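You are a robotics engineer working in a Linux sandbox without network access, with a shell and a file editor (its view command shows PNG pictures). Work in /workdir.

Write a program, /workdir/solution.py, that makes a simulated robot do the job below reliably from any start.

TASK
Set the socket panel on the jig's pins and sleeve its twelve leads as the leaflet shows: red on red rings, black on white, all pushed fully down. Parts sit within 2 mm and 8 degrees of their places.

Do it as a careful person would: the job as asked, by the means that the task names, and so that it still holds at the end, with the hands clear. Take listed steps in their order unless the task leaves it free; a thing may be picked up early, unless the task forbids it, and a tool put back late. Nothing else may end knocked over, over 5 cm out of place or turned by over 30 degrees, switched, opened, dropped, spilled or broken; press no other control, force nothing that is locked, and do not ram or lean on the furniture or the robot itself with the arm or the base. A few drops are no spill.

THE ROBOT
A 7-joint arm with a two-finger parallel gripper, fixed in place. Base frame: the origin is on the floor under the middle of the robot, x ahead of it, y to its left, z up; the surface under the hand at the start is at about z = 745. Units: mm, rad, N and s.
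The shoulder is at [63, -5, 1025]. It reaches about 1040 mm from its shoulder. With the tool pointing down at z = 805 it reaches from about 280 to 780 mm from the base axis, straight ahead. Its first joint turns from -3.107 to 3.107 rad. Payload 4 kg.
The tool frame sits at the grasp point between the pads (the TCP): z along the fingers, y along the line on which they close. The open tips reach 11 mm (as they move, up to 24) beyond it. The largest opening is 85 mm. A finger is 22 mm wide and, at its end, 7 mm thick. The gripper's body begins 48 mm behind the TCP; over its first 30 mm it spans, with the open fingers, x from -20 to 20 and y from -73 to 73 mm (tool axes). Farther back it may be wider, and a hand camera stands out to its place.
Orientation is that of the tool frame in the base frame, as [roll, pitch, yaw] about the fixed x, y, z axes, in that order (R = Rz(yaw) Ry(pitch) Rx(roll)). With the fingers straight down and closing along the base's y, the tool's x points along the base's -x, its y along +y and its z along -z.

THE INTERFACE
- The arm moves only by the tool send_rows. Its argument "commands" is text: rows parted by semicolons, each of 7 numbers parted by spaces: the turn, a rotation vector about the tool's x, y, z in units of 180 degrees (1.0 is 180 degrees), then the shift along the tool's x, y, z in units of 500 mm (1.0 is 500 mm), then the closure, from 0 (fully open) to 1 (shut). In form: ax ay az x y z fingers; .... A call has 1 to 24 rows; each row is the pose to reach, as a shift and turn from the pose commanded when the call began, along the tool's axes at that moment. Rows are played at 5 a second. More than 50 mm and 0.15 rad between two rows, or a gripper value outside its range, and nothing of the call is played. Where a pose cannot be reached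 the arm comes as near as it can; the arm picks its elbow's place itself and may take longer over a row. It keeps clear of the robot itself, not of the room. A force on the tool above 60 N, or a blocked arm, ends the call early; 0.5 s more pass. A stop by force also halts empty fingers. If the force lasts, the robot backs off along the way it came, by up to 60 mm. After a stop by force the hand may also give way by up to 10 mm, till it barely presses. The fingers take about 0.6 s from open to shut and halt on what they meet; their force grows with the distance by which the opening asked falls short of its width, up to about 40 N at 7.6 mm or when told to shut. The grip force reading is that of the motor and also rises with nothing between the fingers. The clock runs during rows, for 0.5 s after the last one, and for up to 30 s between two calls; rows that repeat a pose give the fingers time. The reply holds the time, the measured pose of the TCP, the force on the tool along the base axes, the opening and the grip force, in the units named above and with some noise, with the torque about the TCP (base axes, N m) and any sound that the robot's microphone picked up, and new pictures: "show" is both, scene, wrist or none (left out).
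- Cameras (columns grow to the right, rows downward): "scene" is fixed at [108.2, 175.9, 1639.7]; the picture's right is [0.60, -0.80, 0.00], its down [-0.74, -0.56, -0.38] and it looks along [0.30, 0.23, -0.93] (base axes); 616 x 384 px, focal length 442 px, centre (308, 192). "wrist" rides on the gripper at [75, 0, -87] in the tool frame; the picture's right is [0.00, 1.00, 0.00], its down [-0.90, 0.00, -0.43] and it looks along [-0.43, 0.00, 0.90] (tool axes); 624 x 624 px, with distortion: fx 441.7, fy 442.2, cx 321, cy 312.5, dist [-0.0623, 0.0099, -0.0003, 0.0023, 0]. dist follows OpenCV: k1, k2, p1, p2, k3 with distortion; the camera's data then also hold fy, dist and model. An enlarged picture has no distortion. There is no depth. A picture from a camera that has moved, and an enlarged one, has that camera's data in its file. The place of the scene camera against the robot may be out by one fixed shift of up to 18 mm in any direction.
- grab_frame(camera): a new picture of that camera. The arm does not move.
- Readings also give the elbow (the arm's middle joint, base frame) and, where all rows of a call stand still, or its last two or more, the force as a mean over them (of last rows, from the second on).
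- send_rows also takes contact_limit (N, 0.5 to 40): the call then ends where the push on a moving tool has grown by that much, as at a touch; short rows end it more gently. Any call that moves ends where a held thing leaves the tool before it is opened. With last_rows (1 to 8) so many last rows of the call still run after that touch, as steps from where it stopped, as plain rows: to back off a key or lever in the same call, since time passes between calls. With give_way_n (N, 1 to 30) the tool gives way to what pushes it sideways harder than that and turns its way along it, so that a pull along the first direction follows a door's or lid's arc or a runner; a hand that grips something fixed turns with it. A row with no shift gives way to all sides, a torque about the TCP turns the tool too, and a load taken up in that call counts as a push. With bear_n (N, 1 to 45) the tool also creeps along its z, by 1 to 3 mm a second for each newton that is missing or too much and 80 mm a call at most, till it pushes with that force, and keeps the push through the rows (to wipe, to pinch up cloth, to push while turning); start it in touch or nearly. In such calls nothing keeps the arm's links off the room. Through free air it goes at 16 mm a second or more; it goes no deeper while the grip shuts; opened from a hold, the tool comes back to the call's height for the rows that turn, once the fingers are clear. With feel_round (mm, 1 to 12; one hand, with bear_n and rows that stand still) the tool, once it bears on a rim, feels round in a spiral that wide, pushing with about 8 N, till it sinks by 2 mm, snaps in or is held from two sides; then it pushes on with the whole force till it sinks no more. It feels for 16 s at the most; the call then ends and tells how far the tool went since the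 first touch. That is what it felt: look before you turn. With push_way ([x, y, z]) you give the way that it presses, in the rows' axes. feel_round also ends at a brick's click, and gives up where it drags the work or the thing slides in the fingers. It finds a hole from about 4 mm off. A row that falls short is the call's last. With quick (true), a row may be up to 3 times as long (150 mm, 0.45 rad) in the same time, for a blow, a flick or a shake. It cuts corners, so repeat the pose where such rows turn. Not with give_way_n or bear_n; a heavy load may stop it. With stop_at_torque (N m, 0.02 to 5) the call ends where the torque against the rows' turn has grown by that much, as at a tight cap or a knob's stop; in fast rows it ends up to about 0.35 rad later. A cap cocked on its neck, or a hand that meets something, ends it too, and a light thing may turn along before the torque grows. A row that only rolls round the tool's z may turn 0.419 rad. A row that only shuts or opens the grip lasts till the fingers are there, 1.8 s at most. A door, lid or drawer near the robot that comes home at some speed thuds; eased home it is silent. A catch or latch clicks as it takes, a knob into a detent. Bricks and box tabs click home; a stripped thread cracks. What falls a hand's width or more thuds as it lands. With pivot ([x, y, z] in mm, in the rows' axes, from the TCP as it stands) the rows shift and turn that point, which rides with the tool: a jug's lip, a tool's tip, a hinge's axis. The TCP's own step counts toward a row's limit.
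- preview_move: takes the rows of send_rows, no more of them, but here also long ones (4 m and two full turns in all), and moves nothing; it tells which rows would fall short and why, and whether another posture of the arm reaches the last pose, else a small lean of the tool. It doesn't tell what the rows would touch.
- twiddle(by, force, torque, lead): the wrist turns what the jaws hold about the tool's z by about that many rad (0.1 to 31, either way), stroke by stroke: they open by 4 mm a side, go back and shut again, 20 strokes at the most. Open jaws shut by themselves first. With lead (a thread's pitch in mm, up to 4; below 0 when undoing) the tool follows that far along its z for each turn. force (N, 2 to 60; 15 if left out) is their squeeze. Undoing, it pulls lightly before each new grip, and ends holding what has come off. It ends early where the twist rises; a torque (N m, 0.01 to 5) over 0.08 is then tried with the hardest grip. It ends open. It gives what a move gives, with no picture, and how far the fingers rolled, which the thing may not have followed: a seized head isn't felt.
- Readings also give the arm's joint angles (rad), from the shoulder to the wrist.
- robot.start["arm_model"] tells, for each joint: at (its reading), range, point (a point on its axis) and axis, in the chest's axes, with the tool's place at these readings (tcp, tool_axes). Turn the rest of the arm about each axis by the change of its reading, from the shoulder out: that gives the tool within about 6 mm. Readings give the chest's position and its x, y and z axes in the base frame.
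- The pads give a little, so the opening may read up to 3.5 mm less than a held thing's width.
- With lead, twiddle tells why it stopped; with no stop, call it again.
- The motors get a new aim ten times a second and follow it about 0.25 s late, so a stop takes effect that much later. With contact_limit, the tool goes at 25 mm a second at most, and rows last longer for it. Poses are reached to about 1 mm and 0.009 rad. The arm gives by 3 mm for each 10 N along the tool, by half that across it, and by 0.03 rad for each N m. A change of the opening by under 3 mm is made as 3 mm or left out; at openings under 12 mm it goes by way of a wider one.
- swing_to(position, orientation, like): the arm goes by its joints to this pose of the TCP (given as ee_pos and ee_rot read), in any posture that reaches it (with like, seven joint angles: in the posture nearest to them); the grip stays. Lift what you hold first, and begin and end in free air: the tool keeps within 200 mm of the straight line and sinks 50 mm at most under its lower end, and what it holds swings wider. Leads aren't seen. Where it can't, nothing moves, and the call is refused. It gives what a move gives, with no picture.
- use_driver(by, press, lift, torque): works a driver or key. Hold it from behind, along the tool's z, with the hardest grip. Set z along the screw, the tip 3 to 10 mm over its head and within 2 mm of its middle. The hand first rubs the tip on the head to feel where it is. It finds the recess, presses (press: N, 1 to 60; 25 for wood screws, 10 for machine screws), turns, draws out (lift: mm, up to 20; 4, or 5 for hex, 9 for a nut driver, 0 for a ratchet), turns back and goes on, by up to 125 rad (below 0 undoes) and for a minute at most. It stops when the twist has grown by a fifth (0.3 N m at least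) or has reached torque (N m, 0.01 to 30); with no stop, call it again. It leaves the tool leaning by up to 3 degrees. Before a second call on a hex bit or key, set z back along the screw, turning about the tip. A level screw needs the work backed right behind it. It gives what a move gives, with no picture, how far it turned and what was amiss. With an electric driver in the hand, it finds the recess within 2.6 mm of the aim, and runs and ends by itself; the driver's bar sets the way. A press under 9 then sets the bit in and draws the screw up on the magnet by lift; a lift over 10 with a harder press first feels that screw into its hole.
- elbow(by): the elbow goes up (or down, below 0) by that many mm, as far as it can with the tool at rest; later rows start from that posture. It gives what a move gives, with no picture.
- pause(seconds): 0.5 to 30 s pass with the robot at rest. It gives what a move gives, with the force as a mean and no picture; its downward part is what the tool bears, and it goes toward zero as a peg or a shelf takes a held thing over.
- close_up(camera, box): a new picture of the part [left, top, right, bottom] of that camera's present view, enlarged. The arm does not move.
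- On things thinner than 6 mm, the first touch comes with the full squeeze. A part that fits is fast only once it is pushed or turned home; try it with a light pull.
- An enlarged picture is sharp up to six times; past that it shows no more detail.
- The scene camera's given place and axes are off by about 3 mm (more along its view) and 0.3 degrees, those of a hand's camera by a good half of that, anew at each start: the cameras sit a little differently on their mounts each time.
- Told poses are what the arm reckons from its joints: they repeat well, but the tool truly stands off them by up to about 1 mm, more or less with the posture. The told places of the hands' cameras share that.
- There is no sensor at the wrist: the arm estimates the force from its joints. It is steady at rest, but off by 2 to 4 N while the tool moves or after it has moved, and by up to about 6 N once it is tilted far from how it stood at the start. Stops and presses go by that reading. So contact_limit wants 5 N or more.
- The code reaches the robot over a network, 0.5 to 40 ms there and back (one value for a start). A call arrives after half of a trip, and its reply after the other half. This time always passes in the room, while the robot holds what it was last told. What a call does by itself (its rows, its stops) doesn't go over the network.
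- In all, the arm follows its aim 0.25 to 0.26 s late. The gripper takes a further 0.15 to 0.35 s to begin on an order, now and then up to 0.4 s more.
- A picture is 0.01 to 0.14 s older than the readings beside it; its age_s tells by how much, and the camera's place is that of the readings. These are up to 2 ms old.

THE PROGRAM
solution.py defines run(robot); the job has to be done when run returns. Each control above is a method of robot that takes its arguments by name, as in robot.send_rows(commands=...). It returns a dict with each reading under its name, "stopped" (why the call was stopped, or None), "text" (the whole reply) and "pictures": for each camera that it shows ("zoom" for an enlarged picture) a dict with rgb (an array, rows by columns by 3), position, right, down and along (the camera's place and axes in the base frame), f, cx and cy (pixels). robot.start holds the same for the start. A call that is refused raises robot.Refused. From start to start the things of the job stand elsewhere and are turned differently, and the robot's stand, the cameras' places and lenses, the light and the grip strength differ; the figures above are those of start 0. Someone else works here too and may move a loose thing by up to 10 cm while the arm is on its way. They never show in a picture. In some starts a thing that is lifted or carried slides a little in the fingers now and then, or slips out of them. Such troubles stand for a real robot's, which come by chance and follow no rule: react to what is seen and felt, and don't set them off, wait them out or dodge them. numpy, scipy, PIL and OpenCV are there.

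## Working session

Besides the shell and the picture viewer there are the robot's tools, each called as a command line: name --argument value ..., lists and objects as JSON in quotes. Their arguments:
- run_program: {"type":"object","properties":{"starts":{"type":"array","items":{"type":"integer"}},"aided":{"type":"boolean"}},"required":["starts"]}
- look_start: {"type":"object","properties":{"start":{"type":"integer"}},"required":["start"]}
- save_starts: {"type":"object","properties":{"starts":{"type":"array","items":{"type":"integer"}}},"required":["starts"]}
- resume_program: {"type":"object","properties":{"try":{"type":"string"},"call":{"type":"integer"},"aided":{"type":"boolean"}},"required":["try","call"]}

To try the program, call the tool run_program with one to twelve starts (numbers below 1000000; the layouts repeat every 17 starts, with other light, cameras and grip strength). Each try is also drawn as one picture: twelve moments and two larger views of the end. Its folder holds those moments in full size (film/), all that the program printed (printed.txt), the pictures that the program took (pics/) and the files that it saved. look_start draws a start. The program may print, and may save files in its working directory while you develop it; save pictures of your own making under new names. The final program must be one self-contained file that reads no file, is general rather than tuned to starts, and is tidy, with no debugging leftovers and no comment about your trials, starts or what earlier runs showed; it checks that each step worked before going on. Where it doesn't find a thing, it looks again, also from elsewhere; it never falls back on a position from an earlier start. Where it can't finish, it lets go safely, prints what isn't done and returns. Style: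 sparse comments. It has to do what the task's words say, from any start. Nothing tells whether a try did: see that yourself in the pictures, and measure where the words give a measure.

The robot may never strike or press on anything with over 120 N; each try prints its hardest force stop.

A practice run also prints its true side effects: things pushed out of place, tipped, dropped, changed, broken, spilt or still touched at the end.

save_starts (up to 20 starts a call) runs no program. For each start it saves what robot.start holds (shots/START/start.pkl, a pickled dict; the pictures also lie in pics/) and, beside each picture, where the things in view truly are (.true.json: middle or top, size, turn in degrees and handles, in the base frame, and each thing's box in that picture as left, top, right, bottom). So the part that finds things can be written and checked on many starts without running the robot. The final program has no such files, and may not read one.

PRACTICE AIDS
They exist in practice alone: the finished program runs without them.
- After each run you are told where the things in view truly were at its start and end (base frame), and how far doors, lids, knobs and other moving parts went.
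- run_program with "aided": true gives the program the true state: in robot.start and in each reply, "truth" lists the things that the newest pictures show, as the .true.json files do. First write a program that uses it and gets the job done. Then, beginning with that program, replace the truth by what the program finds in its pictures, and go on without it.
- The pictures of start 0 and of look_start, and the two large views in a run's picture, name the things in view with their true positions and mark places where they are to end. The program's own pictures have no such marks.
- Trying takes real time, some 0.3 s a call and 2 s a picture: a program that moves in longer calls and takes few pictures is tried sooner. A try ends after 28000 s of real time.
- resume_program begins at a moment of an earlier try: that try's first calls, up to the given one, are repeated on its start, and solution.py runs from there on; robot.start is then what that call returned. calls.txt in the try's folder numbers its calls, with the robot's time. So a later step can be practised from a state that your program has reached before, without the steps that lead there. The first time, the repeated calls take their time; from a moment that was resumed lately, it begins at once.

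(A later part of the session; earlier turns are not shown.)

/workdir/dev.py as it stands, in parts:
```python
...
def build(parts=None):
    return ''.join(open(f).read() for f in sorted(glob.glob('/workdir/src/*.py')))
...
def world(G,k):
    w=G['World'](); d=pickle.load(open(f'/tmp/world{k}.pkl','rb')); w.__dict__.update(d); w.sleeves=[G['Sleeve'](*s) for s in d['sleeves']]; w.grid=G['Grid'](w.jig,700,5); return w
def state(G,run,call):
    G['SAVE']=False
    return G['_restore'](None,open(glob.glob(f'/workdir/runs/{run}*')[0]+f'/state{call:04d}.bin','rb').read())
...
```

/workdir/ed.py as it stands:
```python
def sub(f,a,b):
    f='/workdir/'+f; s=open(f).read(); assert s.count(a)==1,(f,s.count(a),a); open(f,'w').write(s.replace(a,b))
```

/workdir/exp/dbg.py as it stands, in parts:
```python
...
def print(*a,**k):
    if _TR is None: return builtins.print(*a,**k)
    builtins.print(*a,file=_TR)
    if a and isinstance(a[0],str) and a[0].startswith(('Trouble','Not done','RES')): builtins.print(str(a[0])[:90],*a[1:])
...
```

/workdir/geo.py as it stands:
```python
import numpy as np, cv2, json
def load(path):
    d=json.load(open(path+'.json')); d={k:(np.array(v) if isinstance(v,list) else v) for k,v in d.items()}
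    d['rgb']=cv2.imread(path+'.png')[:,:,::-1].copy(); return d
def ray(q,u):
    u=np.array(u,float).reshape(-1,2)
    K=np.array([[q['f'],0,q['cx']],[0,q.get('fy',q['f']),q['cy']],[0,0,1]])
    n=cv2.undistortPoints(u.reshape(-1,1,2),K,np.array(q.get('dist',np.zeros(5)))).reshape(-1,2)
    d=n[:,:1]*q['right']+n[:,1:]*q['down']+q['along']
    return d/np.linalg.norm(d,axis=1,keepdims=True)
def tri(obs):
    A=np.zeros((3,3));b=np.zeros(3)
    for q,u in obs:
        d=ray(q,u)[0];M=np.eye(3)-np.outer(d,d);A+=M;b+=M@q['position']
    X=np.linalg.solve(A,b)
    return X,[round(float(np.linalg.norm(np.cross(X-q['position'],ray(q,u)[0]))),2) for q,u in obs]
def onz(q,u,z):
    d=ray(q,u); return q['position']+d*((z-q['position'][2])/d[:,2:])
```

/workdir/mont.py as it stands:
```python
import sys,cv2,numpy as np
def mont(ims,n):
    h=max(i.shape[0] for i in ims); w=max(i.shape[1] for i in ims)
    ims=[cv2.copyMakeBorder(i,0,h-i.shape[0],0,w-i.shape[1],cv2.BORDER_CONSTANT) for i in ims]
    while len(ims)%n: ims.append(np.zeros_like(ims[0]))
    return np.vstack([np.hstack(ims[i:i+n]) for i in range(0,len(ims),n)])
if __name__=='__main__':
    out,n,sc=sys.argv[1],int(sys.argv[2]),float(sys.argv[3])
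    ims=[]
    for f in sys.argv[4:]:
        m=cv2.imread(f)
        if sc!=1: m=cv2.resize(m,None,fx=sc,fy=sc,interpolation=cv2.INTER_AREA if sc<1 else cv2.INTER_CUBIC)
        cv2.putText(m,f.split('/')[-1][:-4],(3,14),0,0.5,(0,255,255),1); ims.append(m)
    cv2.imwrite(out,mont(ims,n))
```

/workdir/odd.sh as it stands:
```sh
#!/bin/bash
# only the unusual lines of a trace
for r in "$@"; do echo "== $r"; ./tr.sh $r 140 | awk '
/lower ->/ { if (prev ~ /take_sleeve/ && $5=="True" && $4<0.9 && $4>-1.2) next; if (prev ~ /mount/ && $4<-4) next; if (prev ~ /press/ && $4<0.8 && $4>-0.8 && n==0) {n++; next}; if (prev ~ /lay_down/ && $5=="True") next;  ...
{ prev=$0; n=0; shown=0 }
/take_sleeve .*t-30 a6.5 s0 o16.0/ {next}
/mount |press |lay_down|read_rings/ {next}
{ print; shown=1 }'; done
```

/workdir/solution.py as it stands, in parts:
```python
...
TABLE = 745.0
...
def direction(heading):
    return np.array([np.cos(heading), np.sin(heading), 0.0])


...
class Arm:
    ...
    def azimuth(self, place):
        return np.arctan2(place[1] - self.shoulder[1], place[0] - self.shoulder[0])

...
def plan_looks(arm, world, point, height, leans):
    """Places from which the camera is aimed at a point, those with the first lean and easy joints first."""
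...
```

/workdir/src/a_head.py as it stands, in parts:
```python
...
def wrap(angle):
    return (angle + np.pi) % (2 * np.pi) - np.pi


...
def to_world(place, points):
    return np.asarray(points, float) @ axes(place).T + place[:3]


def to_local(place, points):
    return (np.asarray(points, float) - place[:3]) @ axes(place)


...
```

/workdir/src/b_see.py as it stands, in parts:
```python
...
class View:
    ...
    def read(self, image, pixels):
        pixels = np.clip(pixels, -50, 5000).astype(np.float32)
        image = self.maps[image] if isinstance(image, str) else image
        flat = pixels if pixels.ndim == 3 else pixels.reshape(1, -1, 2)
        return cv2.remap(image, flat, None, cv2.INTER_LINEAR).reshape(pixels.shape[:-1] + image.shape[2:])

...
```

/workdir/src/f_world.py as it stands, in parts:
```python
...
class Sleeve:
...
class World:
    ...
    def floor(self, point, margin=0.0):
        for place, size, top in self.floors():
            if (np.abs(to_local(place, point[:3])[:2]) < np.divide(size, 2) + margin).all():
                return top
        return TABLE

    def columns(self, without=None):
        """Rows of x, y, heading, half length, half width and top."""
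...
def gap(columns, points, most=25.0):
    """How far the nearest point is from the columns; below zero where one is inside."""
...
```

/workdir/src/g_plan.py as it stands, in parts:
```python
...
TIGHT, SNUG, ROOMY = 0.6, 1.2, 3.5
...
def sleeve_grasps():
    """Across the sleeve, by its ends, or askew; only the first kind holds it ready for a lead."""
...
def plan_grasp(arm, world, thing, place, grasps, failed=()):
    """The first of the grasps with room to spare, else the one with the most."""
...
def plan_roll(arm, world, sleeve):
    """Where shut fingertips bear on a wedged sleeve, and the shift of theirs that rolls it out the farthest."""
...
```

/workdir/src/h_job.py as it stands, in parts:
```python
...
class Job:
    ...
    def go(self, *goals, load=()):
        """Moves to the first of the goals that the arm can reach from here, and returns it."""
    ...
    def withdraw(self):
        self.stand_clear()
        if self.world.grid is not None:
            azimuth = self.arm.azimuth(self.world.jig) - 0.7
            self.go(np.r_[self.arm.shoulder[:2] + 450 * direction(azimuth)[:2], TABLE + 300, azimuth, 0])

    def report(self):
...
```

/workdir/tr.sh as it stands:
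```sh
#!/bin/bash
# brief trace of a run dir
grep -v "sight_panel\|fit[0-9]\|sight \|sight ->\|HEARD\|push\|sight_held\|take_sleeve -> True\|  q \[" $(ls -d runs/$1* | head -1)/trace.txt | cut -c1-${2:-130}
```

```bash
cd /workdir; cat > /tmp/q.py <<'E'
import pickle,zlib,numpy as np,glob
np.set_printoptions(precision=2,suppress=True,linewidth=200)
for f in ('state0047.bin','state0054.bin','state0055.bin'):
    d=pickle.loads(zlib.decompress(open('runs/050_start114/'+f,'rb').read()))
    a=d['arm']; print(f,a['place'],a['joints'],a['aim']); print(a['low'],a['high'])
E
python /tmp/q.py; for r in 050_start231 050_start236 050_start114 050_start109 050_start111 050_start244; do ./odd.sh $r | grep -v "lower -> h -[678]" | tail -n +12 | cut -c1-130| head -40; done
```

```text
state0047.bin [354.5  449.   843.9   -2.6   -0.53] [1.35 0.59 0.28 1.99 0.78 0.18 1.79] [354.85 449.34 843.46   3.69  -0.53]
[-3.05 -2.2  -3.05  0.03 -3.05 -2.04 -3.05] [3.05 2.2  3.05 2.53 3.05 2.04 3.05]
state0054.bin [234.1  427.   822.6   -2.6   -0.52] [1.86 0.62 0.57 2.19 0.78 0.11 1.49] [234.1  427.   822.6   -2.6   -0.52]
[-3.05 -2.2  -3.05  0.03 -3.05 -2.04 -3.05] [3.05 2.2  3.05 2.53 3.05 2.04 3.05]
state0055.bin [234.2  426.8  854.9   -2.6   -0.52] [1.69 0.49 0.32 2.15 0.96 0.3  1.36] [234.1  427.   855.    -2.6   -0.52]
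[-3.05 -2.2  -3.05  0.03 -3.05 -2.04 -3.05] [3.05 2.2  3.05 2.53 3.05 2.04 3.05]
[417s #255] inspect [475.98, 626.96, 748.5, 2.87, 0.0]
[487s #299] mount 3 black
 lower -> h -3.44 False off -0.23 -0.05 w 7.3
[645s #400] mount 8 black
 lower -> h -3.84 False off -0.31 0.27 w 7.3
[710s #440] take_sleeve black[566.9, 595.1, 748.5, 2.9] G(turn270 t25 a-2 s0 o29.0 m4.5)
[903s #576] check_leads
  check_leads -> [0, 1, 2, 3, 4, 5, 6, 7, 8, 9, 10, 11] [0, 1, 2, 3, 4, 5, 6, 7, 8, 9, 10, 11]
[910s #581] stand_clear
[86s #45] set_panel G(turn180 t0 a0 s0 o64 m5.0) [567.72, 375.13, 773.95, 5.5, 0.0]
 lower -> h -0.41 True off -0.27 -0.08 w 50.0
  set_panel -> True w 63.6
[546s #340] inspect [384.31, 557.05, 758.5, 2.54, 0.0]
[594s #370] take_sleeve black[444.5, 417.3, 748.5, 1.3] G(turn180 t0 a7 s0 o16.0 m4.5)
[625s #390] take_sleeve black[507.4, 315.5, 748.5, 1.3] G(turn0 t-30 a6.5 s0 o16.0 m4.5)
 lower -> h 1.02 True off 0.33 0.36 w 16.0
[666s #415] inspect [642.8, 273.35, 748.5, 0.48, 0.0]
[675s #420] take_sleeve black[641.9, 273.6, 748.5, 0.5] G(turn270 t0 a9 s0 o29.0 m3.0)
[845s #547] check_leads
  check_leads -> [0, 1, 2, 3, 4, 5, 6, 7, 8, 9, 10, 11] [0, 1, 2, 3, 4, 5, 6, 7, 8, 9, 10, 11]
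[850s #551] stand_clear
  take_panel -> False w 85.1
[158s #87] inspect [460.78, 411.91, 770.0, 5.5, 0.0]
[176s #93] take_panel G(turn180 t0 a0 s0 o64 m5.0)
 lower -> h -0.50 False off 0.17 -0.46 w 64.4
  take_panel -> True w 50.0
[190s #102] set_panel G(turn180 t0 a0 s0 o64 m5.0) [461.08, 411.24, 772.57, 5.5, 0.0]
 lower -> h 0.22 True off 0.71 -0.29 w 50.0
  set_panel -> True w 64.0
   STOP send_rows stopped in row 1: the held thing left the tool; the commanded pose is now the measured one
Trouble: the arm was stopped: stopped in row 1: the held thing left the tool; the commanded pose is now the measured one.
[277s #162] stand_clear
[280s #164] check_leads
  check_leads -> [1] []
[286s #168] survey
[391s #230] inspect [400.83, 384.3, 748.5, 0.06, 0.0]
[400s #235] take_sleeve red[401.0, 384.1, 748.5, 0.0] G(turn180 t-30 a6.5 s0 o12.5 m2.6)
   STOP send_rows stopped in row 5: the held thing left the tool; the commanded pose is now the measured one
Trouble: the arm was stopped: stopped in row 5: the held thing left the tool; the commanded pose is now the measured one.
[662s #415] stand_clear
[664s #417] check_leads
  check_leads -> [0, 1, 2, 3, 4, 5, 6, 9] [1, 4, 6, 9]
[672s #422] survey
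[772s #483] take_sleeve black[494.4, 453.4, 748.5, 2.9] G(turn246 t0 a4.5 s0 o30.1 m3.7)
[848s #530] inspect [318.76, 595.51, 748.5, 2.36, 0.0]
[859s #535] take_sleeve black[320.1, 596.0, 748.5, 2.4] G(turn270 t0 a7 s0 o25.5 m1.8)
[1020s #656] check_leads
  check_leads -> [0, 1, 2, 3, 4, 5, 6, 7, 8, 9, 10, 11] [0, 1, 2, 3, 4, 5, 6, 7, 8, 9, 10, 11]
[1026s #660] stand_clear
  take_panel -> True w 50.0
[134s #67] set_panel G(turn0 t0 a0 s0 o64 m5.0) [496.2, 376.58, 773.22, 5.5, 0.0]
 lower -> h -0.27 True off 0.80 -0.04 w 50.0
  set_panel -> True w 64.8
[234s #137] take_sleeve red[523.5, 431.8, 748.5, 2.5] G(turn90 t0 a0 s0 o29.0 m3.2)
[314s #184] inspect [618.19, 212.09, 758.5, 1.92, 0.0]
[324s #189] take_sleeve red[618.4, 211.9, 758.5, 1.9] G(turn0 t0 a12 s0 o16.0 m3.1)
[660s #407] inspect [397.96, 380.88, 748.5, 2.04, 0.0]
[711s #437] inspect [603.13, 300.28, 748.5, 0.54, 0.0]
[722s #442] take_sleeve black[602.9, 300.9, 748.5, 0.5] G(turn270 t0 a4 s0 o29.0 m3.5)
[793s #486] inspect [256.45, 509.66, 748.5, 0.13, 0.0]
[804s #491] take_sleeve black[256.3, 509.6, 748.5, 0.1] G(turn180 t0 a12 s0 o12.5 m2.3)
[974s #616] check_leads
  check_leads -> [0, 1, 2, 3, 4, 5, 6, 7, 8, 9, 10, 11] [0, 1, 2, 3, 4, 5, 6, 7, 8, 9, 10, 11]
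[983s #621] stand_clear
[161s #88] set_panel G(turn0 t0 a0 s0 o64 m5.0) [390.03, 482.89, 772.48, 5.5, 0.0]
 lower -> h 0.11 True off 0.30 -0.10 w 50.0
  set_panel -> True w 63.7
[303s #184] take_sleeve red[476.8, 474.4, 748.5, 2.4] G(turn90 t0 a0 s0 o29.0 m3.7)
[390s #240] press 4
 lower -> h 0.44 True off -0.47 -0.60 w 0.0
[647s #407] take_sleeve black[420.9, 525.2, 748.5, 0.3] G(turn180 t0 a-12 s0 o16.0 m4.5)
[713s #451] inspect [406.69, 553.79, 748.5, 1.73, 0.0]
[720s #455] take_sleeve black[406.8, 553.8, 748.5, 1.7] G(turn270 t25 a-2 s0 o29.0 m2.5)
[791s #501] take_sleeve black[379.8, 581.7, 748.5, 2.3] G(turn90 t0 a0 s0 o29.0 m4.5)
[888s #566] press 3
 lower -> h 0.93 True off 0.37 0.13 w 0.0
[957s #625] check_leads
  check_leads -> [0, 1, 2, 3, 4, 5, 6, 7, 8, 9, 10, 11] [0, 1, 2, 3, 4, 5, 6, 7, 8, 9, 10, 11]
[964s #629] stand_clear
[184s #94] roll_out black[570.3, 425.5, 760.5, 1.4] [562.89, 426.72, 787.78, 2.46, 0.0] [-5.92, 0.97, 0.0, 0.0, 0.0]
 lower -> h 0.02 True off -0.16 0.15 w 0.0
 [205s #105] inspect [567.33, 425.99, 760.5, 1.41, 0.0]
[210s #109] roll_out black[567.7, 426.3, 760.5, 1.4] [563.28, 427.04, 787.78, 2.45, 0.0] [-11.83, 1.99, 0.0, 0.0, 0.0]
 lower -> h -0.08 True off 0.20 -0.30 w 0.0
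 [233s #120] inspect [561.8, 427.29, 760.5, 1.4, 0.0]
[238s #124] roll_out black[562.3, 427.0, 760.5, 1.4] [563.8, 426.75, 787.78, 2.45, 0.0] [-23.68, 3.91, 0.0, 0.0, 0.0]
 lower -> h 0.02 True off -0.03 -0.75 w 0.0
 [262s #135] inspect [550.48, 428.96, 760.5, 1.41, 0.0]
[267s #139] take_sleeve black[551.1, 428.9, 760.5, 1.4] G(turn180 t-30 a6.5 s0 o12.5 m2.8)
[303s #159] inspect [531.01, 483.54, 770.0, 5.5, 0.0]
[322s #168] take_panel G(turn0 t0 a0 s0 o64 m5.0)
 lower -> h -0.70 False off 0.30 -0.29 w 64.3
  take_panel -> True w 50.0
[336s #177] set_panel G(turn0 t0 a0 s0 o64 m5.0) [531.39, 483.35, 773.03, 5.5, 0.0]
 lower -> h -0.06 True off 0.41 0.03 w 50.0
  set_panel -> True w 64.9
  take_sleeve -> False w 16.0
[380s #209] inspect [695.4, 391.44, 748.5, 2.99, 0.0]
[802s #485] take_sleeve black[366.4, 564.2, 758.5, 2.8] G(turn0 t0 a12 s0 o16.0 m4.2)
[872s #529] take_sleeve black^[373.1, 561.1, 765.0, 2.6] G(turn60 t0 a0 s0 o16.0 m4.5)
  take_sleeve -> False w 16.0
[882s #534] inspect [373.07, 561.1, 765.0, 2.62, 1.57]
[890s #539] take_sleeve black[471.8, 642.9, 748.5, 2.0] G(turn0 t30 a-2 s0 o16.0 m4.5)
[955s #581] inspect [474.01, 460.2, 748.5, 1.74, 0.0]
[965s #586] take_sleeve black[473.8, 460.5, 748.5, 1.7] G(turn180 t0 a16 s0 o16.0 m3.0)
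[1020s #618] mount 11 black
 lower -> h -3.93 False off -0.69 -0.35 w 6.8
[1141s #717] check_leads
  check_leads -> [0, 1, 2, 3, 4, 5, 6, 7, 8, 9, 10, 11] [0, 1, 2, 3, 4, 5, 6, 7, 8, 9, 10, 11]
[1146s #721] stand_clear
```

View /workdir/runs/050_start114/film.png

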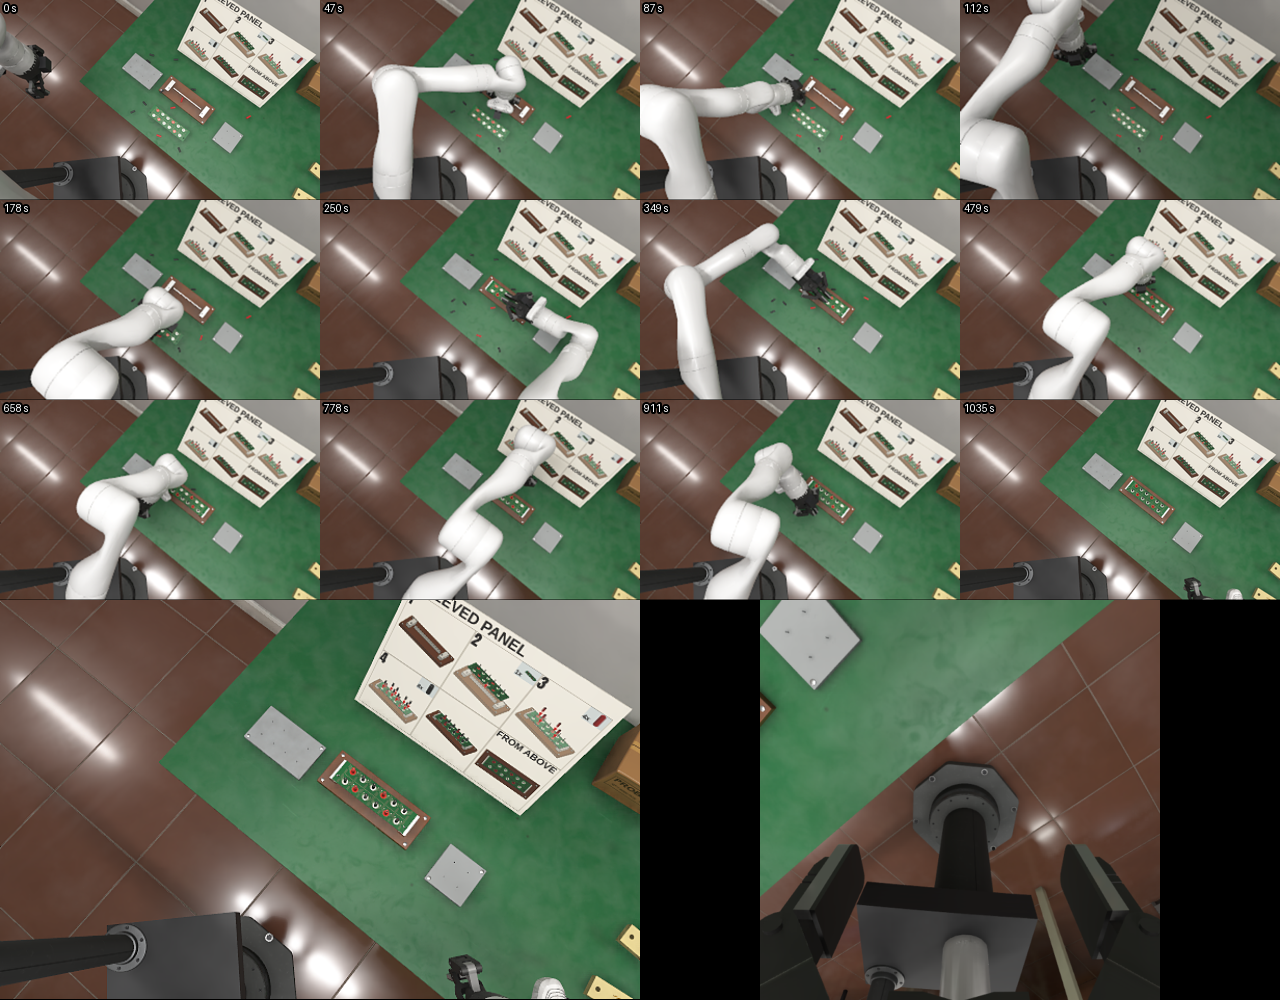

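View /workdir/runs/050_start231/film.png

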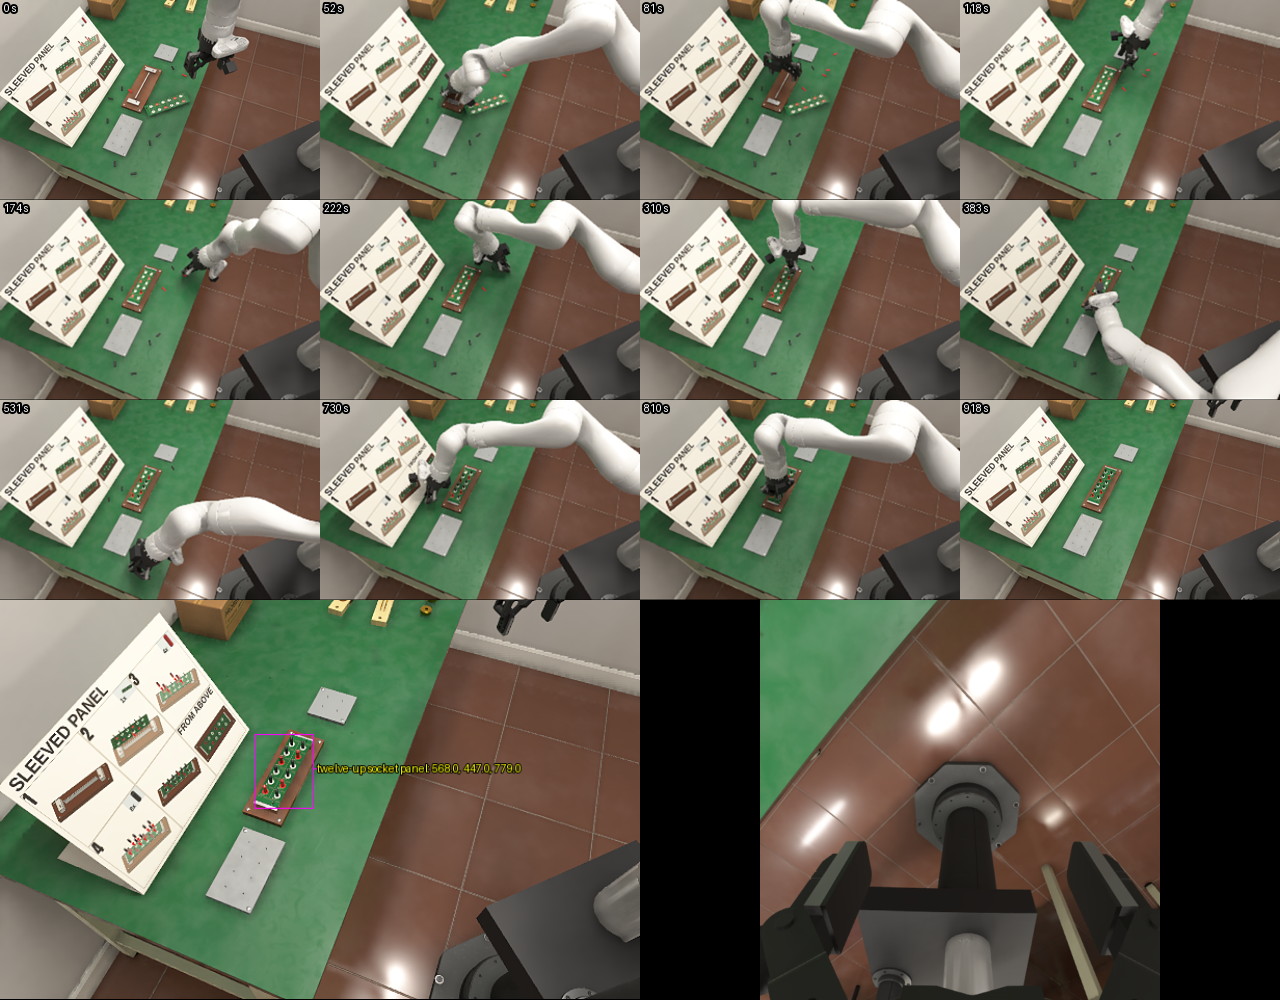

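```bash
cd /workdir; cat res.py; ls runs/050_start231 | grep -v "^fit\|^state"; ls runs/050_start231/pics | tail -5
```

```text
"""python res.py RUN CALL 'code using job'  -> solution.py for resume_program"""
import sys,glob,base64
from dev import build
run=glob.glob(f'runs/{sys.argv[1]}*')[0]; blob=open(f'{run}/state{int(sys.argv[2]):04d}.bin','rb').read()
code=sys.argv[3] if len(sys.argv)>3 else 'job.work()'
open('solution.py','w').write(build()+open('exp/dbg.py').read()+f"\ndef run(robot):\n    import base64; job=_restore(_Rb(robot),base64.b64decode({base64.b64encode(blob)!r})); arm,world=job.arm,job.world\n"+''.join('    '+l+'\n' for l in code.split('\n')))
print(run)
calls.txt
film
film.png
pics
printed.txt
solution.py
trace.txt
609_zoom.png
619_zoom.json
619_zoom.png
633_wrist.json
633_wrist.png
```

```bash
cd /workdir; python - <<'E'
from ed import sub
sub('src/h_job.py','''            azimuth = self.arm.azimuth(self.world.jig) - 0.7
            self.go(np.r_[self.arm.shoulder[:2] + 450 * direction(azimuth)[:2], TABLE + 300, azimuth, 0])
''','''            self.go(*plan_looks(self.arm, self.world, self.world.jig, 280, (0.25, 0, 0.5)))
''')
E
cat src/*.py exp/dbg.py > solution.py; cat dev.py; ls exp | head -80
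```

```text
import sys,glob,json,pickle,os,time
import numpy as np, cv2
from geo import load
from mont import mont
def build(parts=None):
    return ''.join(open(f).read() for f in sorted(glob.glob('/workdir/src/*.py')))
def pics(run,kind='wrist'): return [load(f[:-4]) for f in sorted(glob.glob(f'{run}/pics/*_{kind}.png'))]
def show(a,lo,hi): return cv2.cvtColor((np.clip((a-lo)/(hi-lo),0,1)*255).astype(np.uint8),cv2.COLOR_GRAY2BGR)
def bgr(v): return np.ascontiguousarray(v.rgb[:,:,::-1].astype(np.uint8))
def data():
    out={}
    for f in glob.glob('/workdir/runs/019_*/log.pkl')+glob.glob('/workdir/runs/022_*/log.pkl')+glob.glob('/workdir/runs/025_*/log.pkl'):
        out[int(f.split('start')[1].split('/')[0])%17]=f
    return dict(sorted(out.items()))
def views(G,D,tag):
    out=[]; level=G['View'](D['log'][0]['pic']).level
    for e in D['log']:
        if e['tag']==tag:
            a=G['Arm'].__new__(G['Arm']); a.axes=e['axes']; a.position=e['position']; a.width=e['width']; a.level=level; a.lens=G['View'](e['pic']).seen_from(a.position,a.axes); a.lens.centre=a.lens.centre+D['shift']
            out.append(a.view(e['pic']))
    return out
def world(G,k):
    w=G['World'](); d=pickle.load(open(f'/tmp/world{k}.pkl','rb')); w.__dict__.update(d); w.sleeves=[G['Sleeve'](*s) for s in d['sleeves']]; w.grid=G['Grid'](w.jig,700,5); return w
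def state(G,run,call):
    G['SAVE']=False
    return G['_restore'](None,open(glob.glob(f'/workdir/runs/{run}*')[0]+f'/state{call:04d}.bin','rb').read())
def shots(d):
    """call number -> picture path (without suffix)"""
    calls=[l.split() for l in open(d+'/calls.txt')]; out={}
    for kind,name in(('zoom','close_up'),('wrist','grab_frame')):
        fs=sorted((f for f in glob.glob(f'{d}/pics/*_{kind}.png') if '/000_' not in f),key=lambda f:int(f.split('/')[-1].split('_')[0]))
        out.update(zip([int(c[0]) for c in calls if c[3]==name],[f[:-4] for f in fs]))
    return dict(sorted(out.items()))
base.py
dbg.py
e1.py
e10.py
e11.py
e12.py
e13.py
e14.py
e2.py
e3.py
e4.py
e5.py
e6.py
e7.py
e8.py
e9.py
k0.py
loop.txt
pdrop.txt
pl.txt
topple.txt
```

```bash
cd /workdir; cat > mc1.py <<'E'
# where on a seated panel / jig can a dropped sleeve not be got at?
import sys,pickle
from dev import *
G={'__name__':'__main__'}; exec(build()+open('exp/dbg.py').read(),G); globals().update({k:v for k,v in G.items() if not k.startswith('__')})
import glob
run='050_start231'
calls=sorted(int(f[-8:-4]) for f in glob.glob(f'runs/{run}/state*.bin'))
job=state(G,run,[c for c in calls if c>100][0]); arm,w=job.arm,job.world
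rng=np.random.default_rng(int(sys.argv[1])); out=[]
t0=time.time()
while time.time()-t0<float(sys.argv[2]):
    k=rng.integers(0,12); order=list(rng.permutation(12)[:4]); order+= [i for i in range(12) if i not in order]
    w.sleeved=set(int(i) for i in order[:k]); w.sleeves=[]
    p=to_world(w.jig,[rng.uniform(-113,113),rng.uniform(-41,41),0]); top=w.floor(p)
    place=np.r_[p[:2],top+3.5,rng.uniform(0,np.pi),0]
    cols=w.columns(); line_=to_world(place,np.linspace(-10,10,11)[:,None]*[1,0,0])
    if min(gap(cols[cols[:,5]>top+0.5],q[None]) for q in line_[1:-1])<3.4: continue
    if any(abs(to_local(w.panel,p)[1])<25+0 and abs(to_local(w.panel,p)[0])<90 and top<w.panel[2] for _ in [0]): continue
    s=Sleeve('black',place); w.sleeves=[s]
    g=plan_grasp(arm,w,s,place,sleeve_grasps())
    r=(g is None or g.margin<SNUG) and plan_roll(arm,w,s)
    loc=to_local(w.jig,place[:3]); 
    out.append((loc[0],loc[1],wrap(2*(place[3]-w.jig[3]))/2,top,sorted(w.sleeved),-1 if g is None else g.margin,bool(r)))
    pickle.dump(out,open(f'/tmp/mc{sys.argv[1]}.pkl','wb'))
E
nohup python mc1.py 1 1500 > /tmp/mc1.log 2>&1 &
sleep 45; cat /tmp/mc1.log; python -c "
import pickle;print(len(pickle.load(open('/tmp/mc1.pkl','rb'))))"
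```

```text
131
```

run_program --starts '[306,307,308,309,310,311]'

```text
start 306: the program ran to its end; ended at 934 s after 612 calls; force stops 0; side effects: none; picture: runs/051_start306/film.png
truly, at the start (base frame, mm): twelve-up socket panel middle [390.0, 318.0, 763.0], turned -44.0 degrees; long black sleeve middle [447.0, 572.0, 749.0], turned 55.0 degrees; long black sleeve middle [442.0, 500.0, 748.0], turned 141.0 degrees; long black sleeve middle [586.0, 421.0, 749.0], turned -177.0 degrees; long black sleeve middle [530.0, 227.0, 749.0], turned -176.0 degrees; long black sleeve middle [297.0, 412.0, 749.0], turned 163.0 degrees; long black sleeve middle [235.0, 464.0, 749.0], turned 23.0 degrees; long black sleeve middle [527.0, 492.0, 749.0], turned 68.0 degrees; long black sleeve middle [519.0, 330.0, 761.0], turned -120.0 degrees; long red sleeve middle [458.0, 494.0, 748.0], turned 78.0 degrees; long red sleeve middle [624.0, 281.0, 748.0], turned -48.0 degrees; long red sleeve middle [465.0, 180.0, 749.0], turned -177.0 degrees; long red sleeve middle [452.0, 338.0, 749.0], turned 109.0 degrees
truly, at the end (base frame, mm):

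start 307: the program ran to its end; ended at 998 s after 616 calls; force stops 0; side effects: none; picture: runs/051_start307/film.png
truly, at the start (base frame, mm): twelve-up socket panel middle [470.0, 306.0, 763.0], turned -47.0 degrees; long black sleeve middle [540.0, 312.0, 748.0], turned 31.0 degrees; long black sleeve middle [486.0, 543.0, 749.0], turned 2.0 degrees; long black sleeve middle [357.0, 441.0, 749.0], turned -20.0 degrees; long black sleeve middle [345.0, 509.0, 759.0], turned 163.0 degrees; long black sleeve middle [534.0, 421.0, 761.0], turned -141.0 degrees; long black sleeve middle [397.0, 637.0, 749.0], turned 141.0 degrees; long black sleeve middle [467.0, 603.0, 749.0], turned 79.0 degrees; long black sleeve middle [583.0, 222.0, 749.0], turned -5.0 degrees; long red sleeve middle [721.0, 241.0, 759.0], turned 153.0 degrees; long red sleeve middle [598.0, 327.0, 760.0], turned 152.0 degrees; long red sleeve middle [492.0, 405.0, 760.0], turned -150.0 degrees; long red sleeve middle [606.0, 181.0, 749.0], turned -155.0 degrees
truly, at the end (base frame, mm):

start 308: the program ran to its end; ended at 926 s after 602 calls; force stops 0; side effects: none; picture: runs/051_start308/film.png
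truly, at the start (base frame, mm): twelve-up socket panel middle [540.0, 173.0, 763.0], turned -155.0 degrees; long black sleeve middle [371.0, 552.0, 749.0], turned 98.0 degrees; long black sleeve middle [320.0, 378.0, 749.0], turned 6.0 degrees; long black sleeve middle [165.0, 628.0, 759.0], turned -89.0 degrees; long black sleeve middle [135.0, 713.0, 749.0], turned -17.0 degrees; long black sleeve middle [42.0, 572.0, 749.0], turned -97.0 degrees; long black sleeve middle [218.0, 519.0, 759.0], turned -70.0 degrees; long black sleeve middle [331.0, 593.0, 749.0], turned 124.0 degrees; long black sleeve middle [276.0, 527.0, 761.0], turned -61.0 degrees; long red sleeve middle [523.0, 439.0, 749.0], turned 124.0 degrees; long red sleeve middle [341.0, 436.0, 761.0], turned 165.0 degrees; long red sleeve middle [278.0, 402.0, 749.0], turned 166.0 degrees; long red sleeve middle [374.0, 409.0, 760.0], turned 163.0 degrees
truly, at the end (base frame, mm):

start 309: the program ran to its end; ended at 811 s after 526 calls; force stops 0; side effects: none; picture: runs/051_start309/film.png
truly, at the start (base frame, mm): twelve-up socket panel middle [382.0, 601.0, 763.0], turned 129.0 degrees; long black sleeve middle [246.0, 687.0, 749.0], turned 29.0 degrees; long black sleeve middle [350.0, 340.0, 749.0], turned -84.0 degrees; long black sleeve middle [269.0, 427.0, 748.0], turned 162.0 degrees; long black sleeve middle [273.0, 352.0, 749.0], turned -172.0 degrees; long black sleeve middle [297.0, 488.0, 758.0], turned 33.0 degrees; long black sleeve middle [209.0, 448.0, 749.0], turned -37.0 degrees; long black sleeve middle [363.0, 301.0, 749.0], turned 5.0 degrees; long black sleeve middle [486.0, 538.0, 749.0], turned -30.0 degrees; long red sleeve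 middle [756.0, 189.0, 749.0], turned -162.0 degrees; long red sleeve middle [530.0, 480.0, 749.0], turned 113.0 degrees; long red sleeve middle [663.0, 381.0, 749.0], turned -95.0 degrees; long red sleeve middle [361.0, 250.0, 749.0], turned 7.0 degrees
truly, at the end (base frame, mm):

start 310: the program ran to its end; ended at 898 s after 585 calls; force stops 0; side effects: none; picture: runs/051_start310/film.png
truly, at the start (base frame, mm): twelve-up socket panel middle [450.0, 243.0, 763.0], turned -46.0 degrees; long black sleeve middle [109.0, 552.0, 749.0], turned 39.0 degrees; long black sleeve middle [243.0, 736.0, 749.0], turned 6.0 degrees; long black sleeve middle [191.0, 658.0, 748.0], turned -18.0 degrees; long black sleeve middle [348.0, 404.0, 749.0], turned 174.0 degrees; long black sleeve middle [175.0, 688.0, 749.0], turned -51.0 degrees; long black sleeve middle [149.0, 559.0, 749.0], turned -8.0 degrees; long black sleeve middle [239.0, 547.0, 759.0], turned -98.0 degrees; long black sleeve middle [379.0, 608.0, 749.0], turned 110.0 degrees; long red sleeve middle [372.0, 373.0, 749.0], turned 45.0 degrees; long red sleeve middle [457.0, 523.0, 749.0], turned 21.0 degrees; long red sleeve middle [411.0, 554.0, 748.0], turned -126.0 degrees; long red sleeve middle [487.0, 122.0, 749.0], turned -27.0 degrees
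truly, at the end (base frame, mm): 
Trouble: the arm fell short.
Trouble: the arm fell short.

start 311: the program ran to its end; ended at 857 s after 565 calls; force stops 0; side effects: none; picture: runs/051_start311/film.png
truly, at the start (base frame, mm): twelve-up socket panel middle [481.0, 209.0, 763.0], turned -16.0 degrees; long black sleeve middle [178.0, 441.0, 749.0], turned 62.0 degrees; long black sleeve middle [384.0, 329.0, 749.0], turned 174.0 degrees; long black sleeve middle [499.0, 414.0, 761.0], turned 177.0 degrees; long black sleeve middle [268.0, 384.0, 749.0], turned 98.0 degrees; long black sleeve middle [438.0, 462.0, 761.0], turned -149.0 degrees; long black sleeve middle [199.0, 464.0, 748.0], turned 24.0 degrees; long black sleeve middle [287.0, 442.0, 749.0], turned 159.0 degrees; long black sleeve middle [313.0, 518.0, 759.0], turned -180.0 degrees; long red sleeve middle [516.0, 481.0, 749.0], turned -155.0 degrees; long red sleeve middle [677.0, 155.0, 749.0], turned 142.0 degrees; long red sleeve middle [371.0, 505.0, 748.0], turned -160.0 degrees; long red sleeve middle [640.0, 387.0, 749.0], turned 116.0 degrees
truly, at the end (base frame, mm):
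```

```bash
cd /workdir; for s in 306 307 308 309 310 311; do ./odd.sh 051_start$s | grep -v "lower -> h -[678]\|take_sleeve .*G(\|inspect\|take_panel\|set_panel" | cut -c1-140| tail -14; done; cat /tmp/mc1.log; pgrep -f mc1.py
```

```text
== 051_start306
[0s #0] stand_clear
[6s #3] survey
 lower -> h 0.00 False off -0.19 0.17 w 64.5
 lower -> h -0.07 True off -0.13 0.17 w 50.0
 lower -> h -1.46 True off -0.30 -0.74 w 28.8
 lower -> h -1.45 True off 0.21 -0.01 w 28.8
[922s #605] check_leads
  check_leads -> [0, 1, 2, 3, 4, 5, 6, 7, 8, 9, 10, 11] [0, 1, 2, 3, 4, 5, 6, 7, 8, 9, 10, 11]
[928s #609] stand_clear
 lower -> h -1.54 True off 0.12 -0.01 w 16.4
 lower -> h -1.32 True off -0.03 0.18 w 16.0
 lower -> h -1.27 True off 0.24 -0.40 w 16.0
 lower -> h -2.22 True off 0.06 0.59 w 15.6
 lower -> h -2.02 True off 0.13 0.07 w 16.0
 lower -> h -2.22 True off 0.20 -0.30 w 16.0
 lower -> h -1.52 True off -0.23 0.12 w 16.0
 lower -> h -1.75 True off 0.17 -0.20 w 16.0
 lower -> h -2.14 True off 0.49 -0.18 w 16.0
  take_sleeve -> False w 16.0
 lower -> h -1.52 True off 0.63 -0.32 w 12.7
[982s #608] check_leads
  check_leads -> [0, 1, 2, 3, 4, 5, 6, 7, 8, 9, 10, 11] [0, 1, 2, 3, 4, 5, 6, 7, 8, 9, 10, 11]
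[991s #613] stand_clear
== 051_start308
[0s #0] stand_clear
[7s #4] survey
 lower -> h -1.36 True off 0.10 -0.45 w 28.8
 lower -> h -0.50 False off -0.20 0.19 w 64.5
 lower -> h 0.01 True off 0.17 0.31 w 50.0
 lower -> h -1.26 True off -0.04 -0.72 w 28.8
[914s #595] check_leads
  check_leads -> [0, 1, 2, 3, 4, 5, 6, 7, 8, 9, 10, 11] [0, 1, 2, 3, 4, 5, 6, 7, 8, 9, 10, 11]
[920s #599] stand_clear
== 051_start309
[0s #0] stand_clear
[7s #4] survey
 lower -> h 0.10 False off 0.24 -0.21 w 64.0
 lower -> h 0.25 True off -0.31 0.17 w 50.0
 lower -> h -1.48 True off 0.68 1.41 w 15.9
[798s #519] check_leads
  check_leads -> [0, 1, 2, 3, 4, 5, 6, 7, 8, 9, 10, 11] [0, 1, 2, 3, 4, 5, 6, 7, 8, 9, 10, 11]
[804s #523] stand_clear
   PREVIEW  1: joint 6, 7 at its end (1 is at the shoulder); short by 33.0 mm and 0.0 rad; another posture of the arm rea [ 0.3   1.55 -1.95
   PREVIEW  6: joint 6, 7 at its end (1 is at the shoulder); short by 1.0 mm and 0.122 rad; another posture of the arm re [ 0.3   1.55 -1.95
   OTHER GOAL [366.21, 481.73, 832.0, -0.51, 0.94]
  check_leads -> [0, 1, 2, 3, 4, 6, 9] [1, 4, 6, 9]
[515s #330] survey
   PREVIEW  9: joint 6, 7 at its end (1 is at the shoulder); short by 19.0 mm and 0.244 rad; another posture of the arm r [-0.31  0.95 -1.82
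   PREVIEW  9: joint 6, 7 at its end (1 is at the shoulder); short by 19.0 mm and 0.244 rad; another posture of the arm r [-0.31  0.95 -1.82
   PREVIEW  8: joint 6, 7 at its end (1 is at the shoulder); short by 11.0 mm and 0.157 rad; another posture of the arm r [-0.31  0.95 -1.82
   PREVIEW  10: joint 7 at its end (1 is at the shoulder); short by 0.0 mm and 0.14 rad; another posture of the arm reach [-0.31  0.95 -1.82
   PREVIEW  12: joint 6, 7 at its end (1 is at the shoulder); short by 2.0 mm and 0.262 rad; another posture of the arm r [-0.31  0.95 -1.82
 lower -> h -0.11 True off 0.40 -0.01 w 16.0
[885s #578] check_leads
  check_leads -> [0, 1, 2, 3, 4, 5, 6, 7, 8, 9, 10, 11] [0, 1, 2, 3, 4, 5, 6, 7, 8, 9, 10, 11]
[891s #582] stand_clear
 lower -> h -1.46 True off -0.60 0.33 w 29.0
 lower -> h -0.40 False off -0.03 0.37 w 63.7
 lower -> h -0.26 True off 0.08 0.13 w 50.2
 lower -> h -1.20 True off -0.16 -0.30 w 16.5
 lower -> h -1.21 True off -0.22 -0.24 w 15.8
[343s #204] mount 9 red
 lower -> h -3.92 False off -0.69 0.02 w 6.9
  take_sleeve -> False w 15.8
  take_sleeve -> False w 15.8
[673s #436] mount 10 black
 lower -> h -3.93 False off -0.29 0.63 w 6.9
[844s #558] check_leads
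  check_leads -> [0, 1, 2, 3, 4, 5, 6, 7, 8, 9, 10, 11] [0, 1, 2, 3, 4, 5, 6, 7, 8, 9, 10, 11]
[851s #562] stand_clear
8893
```

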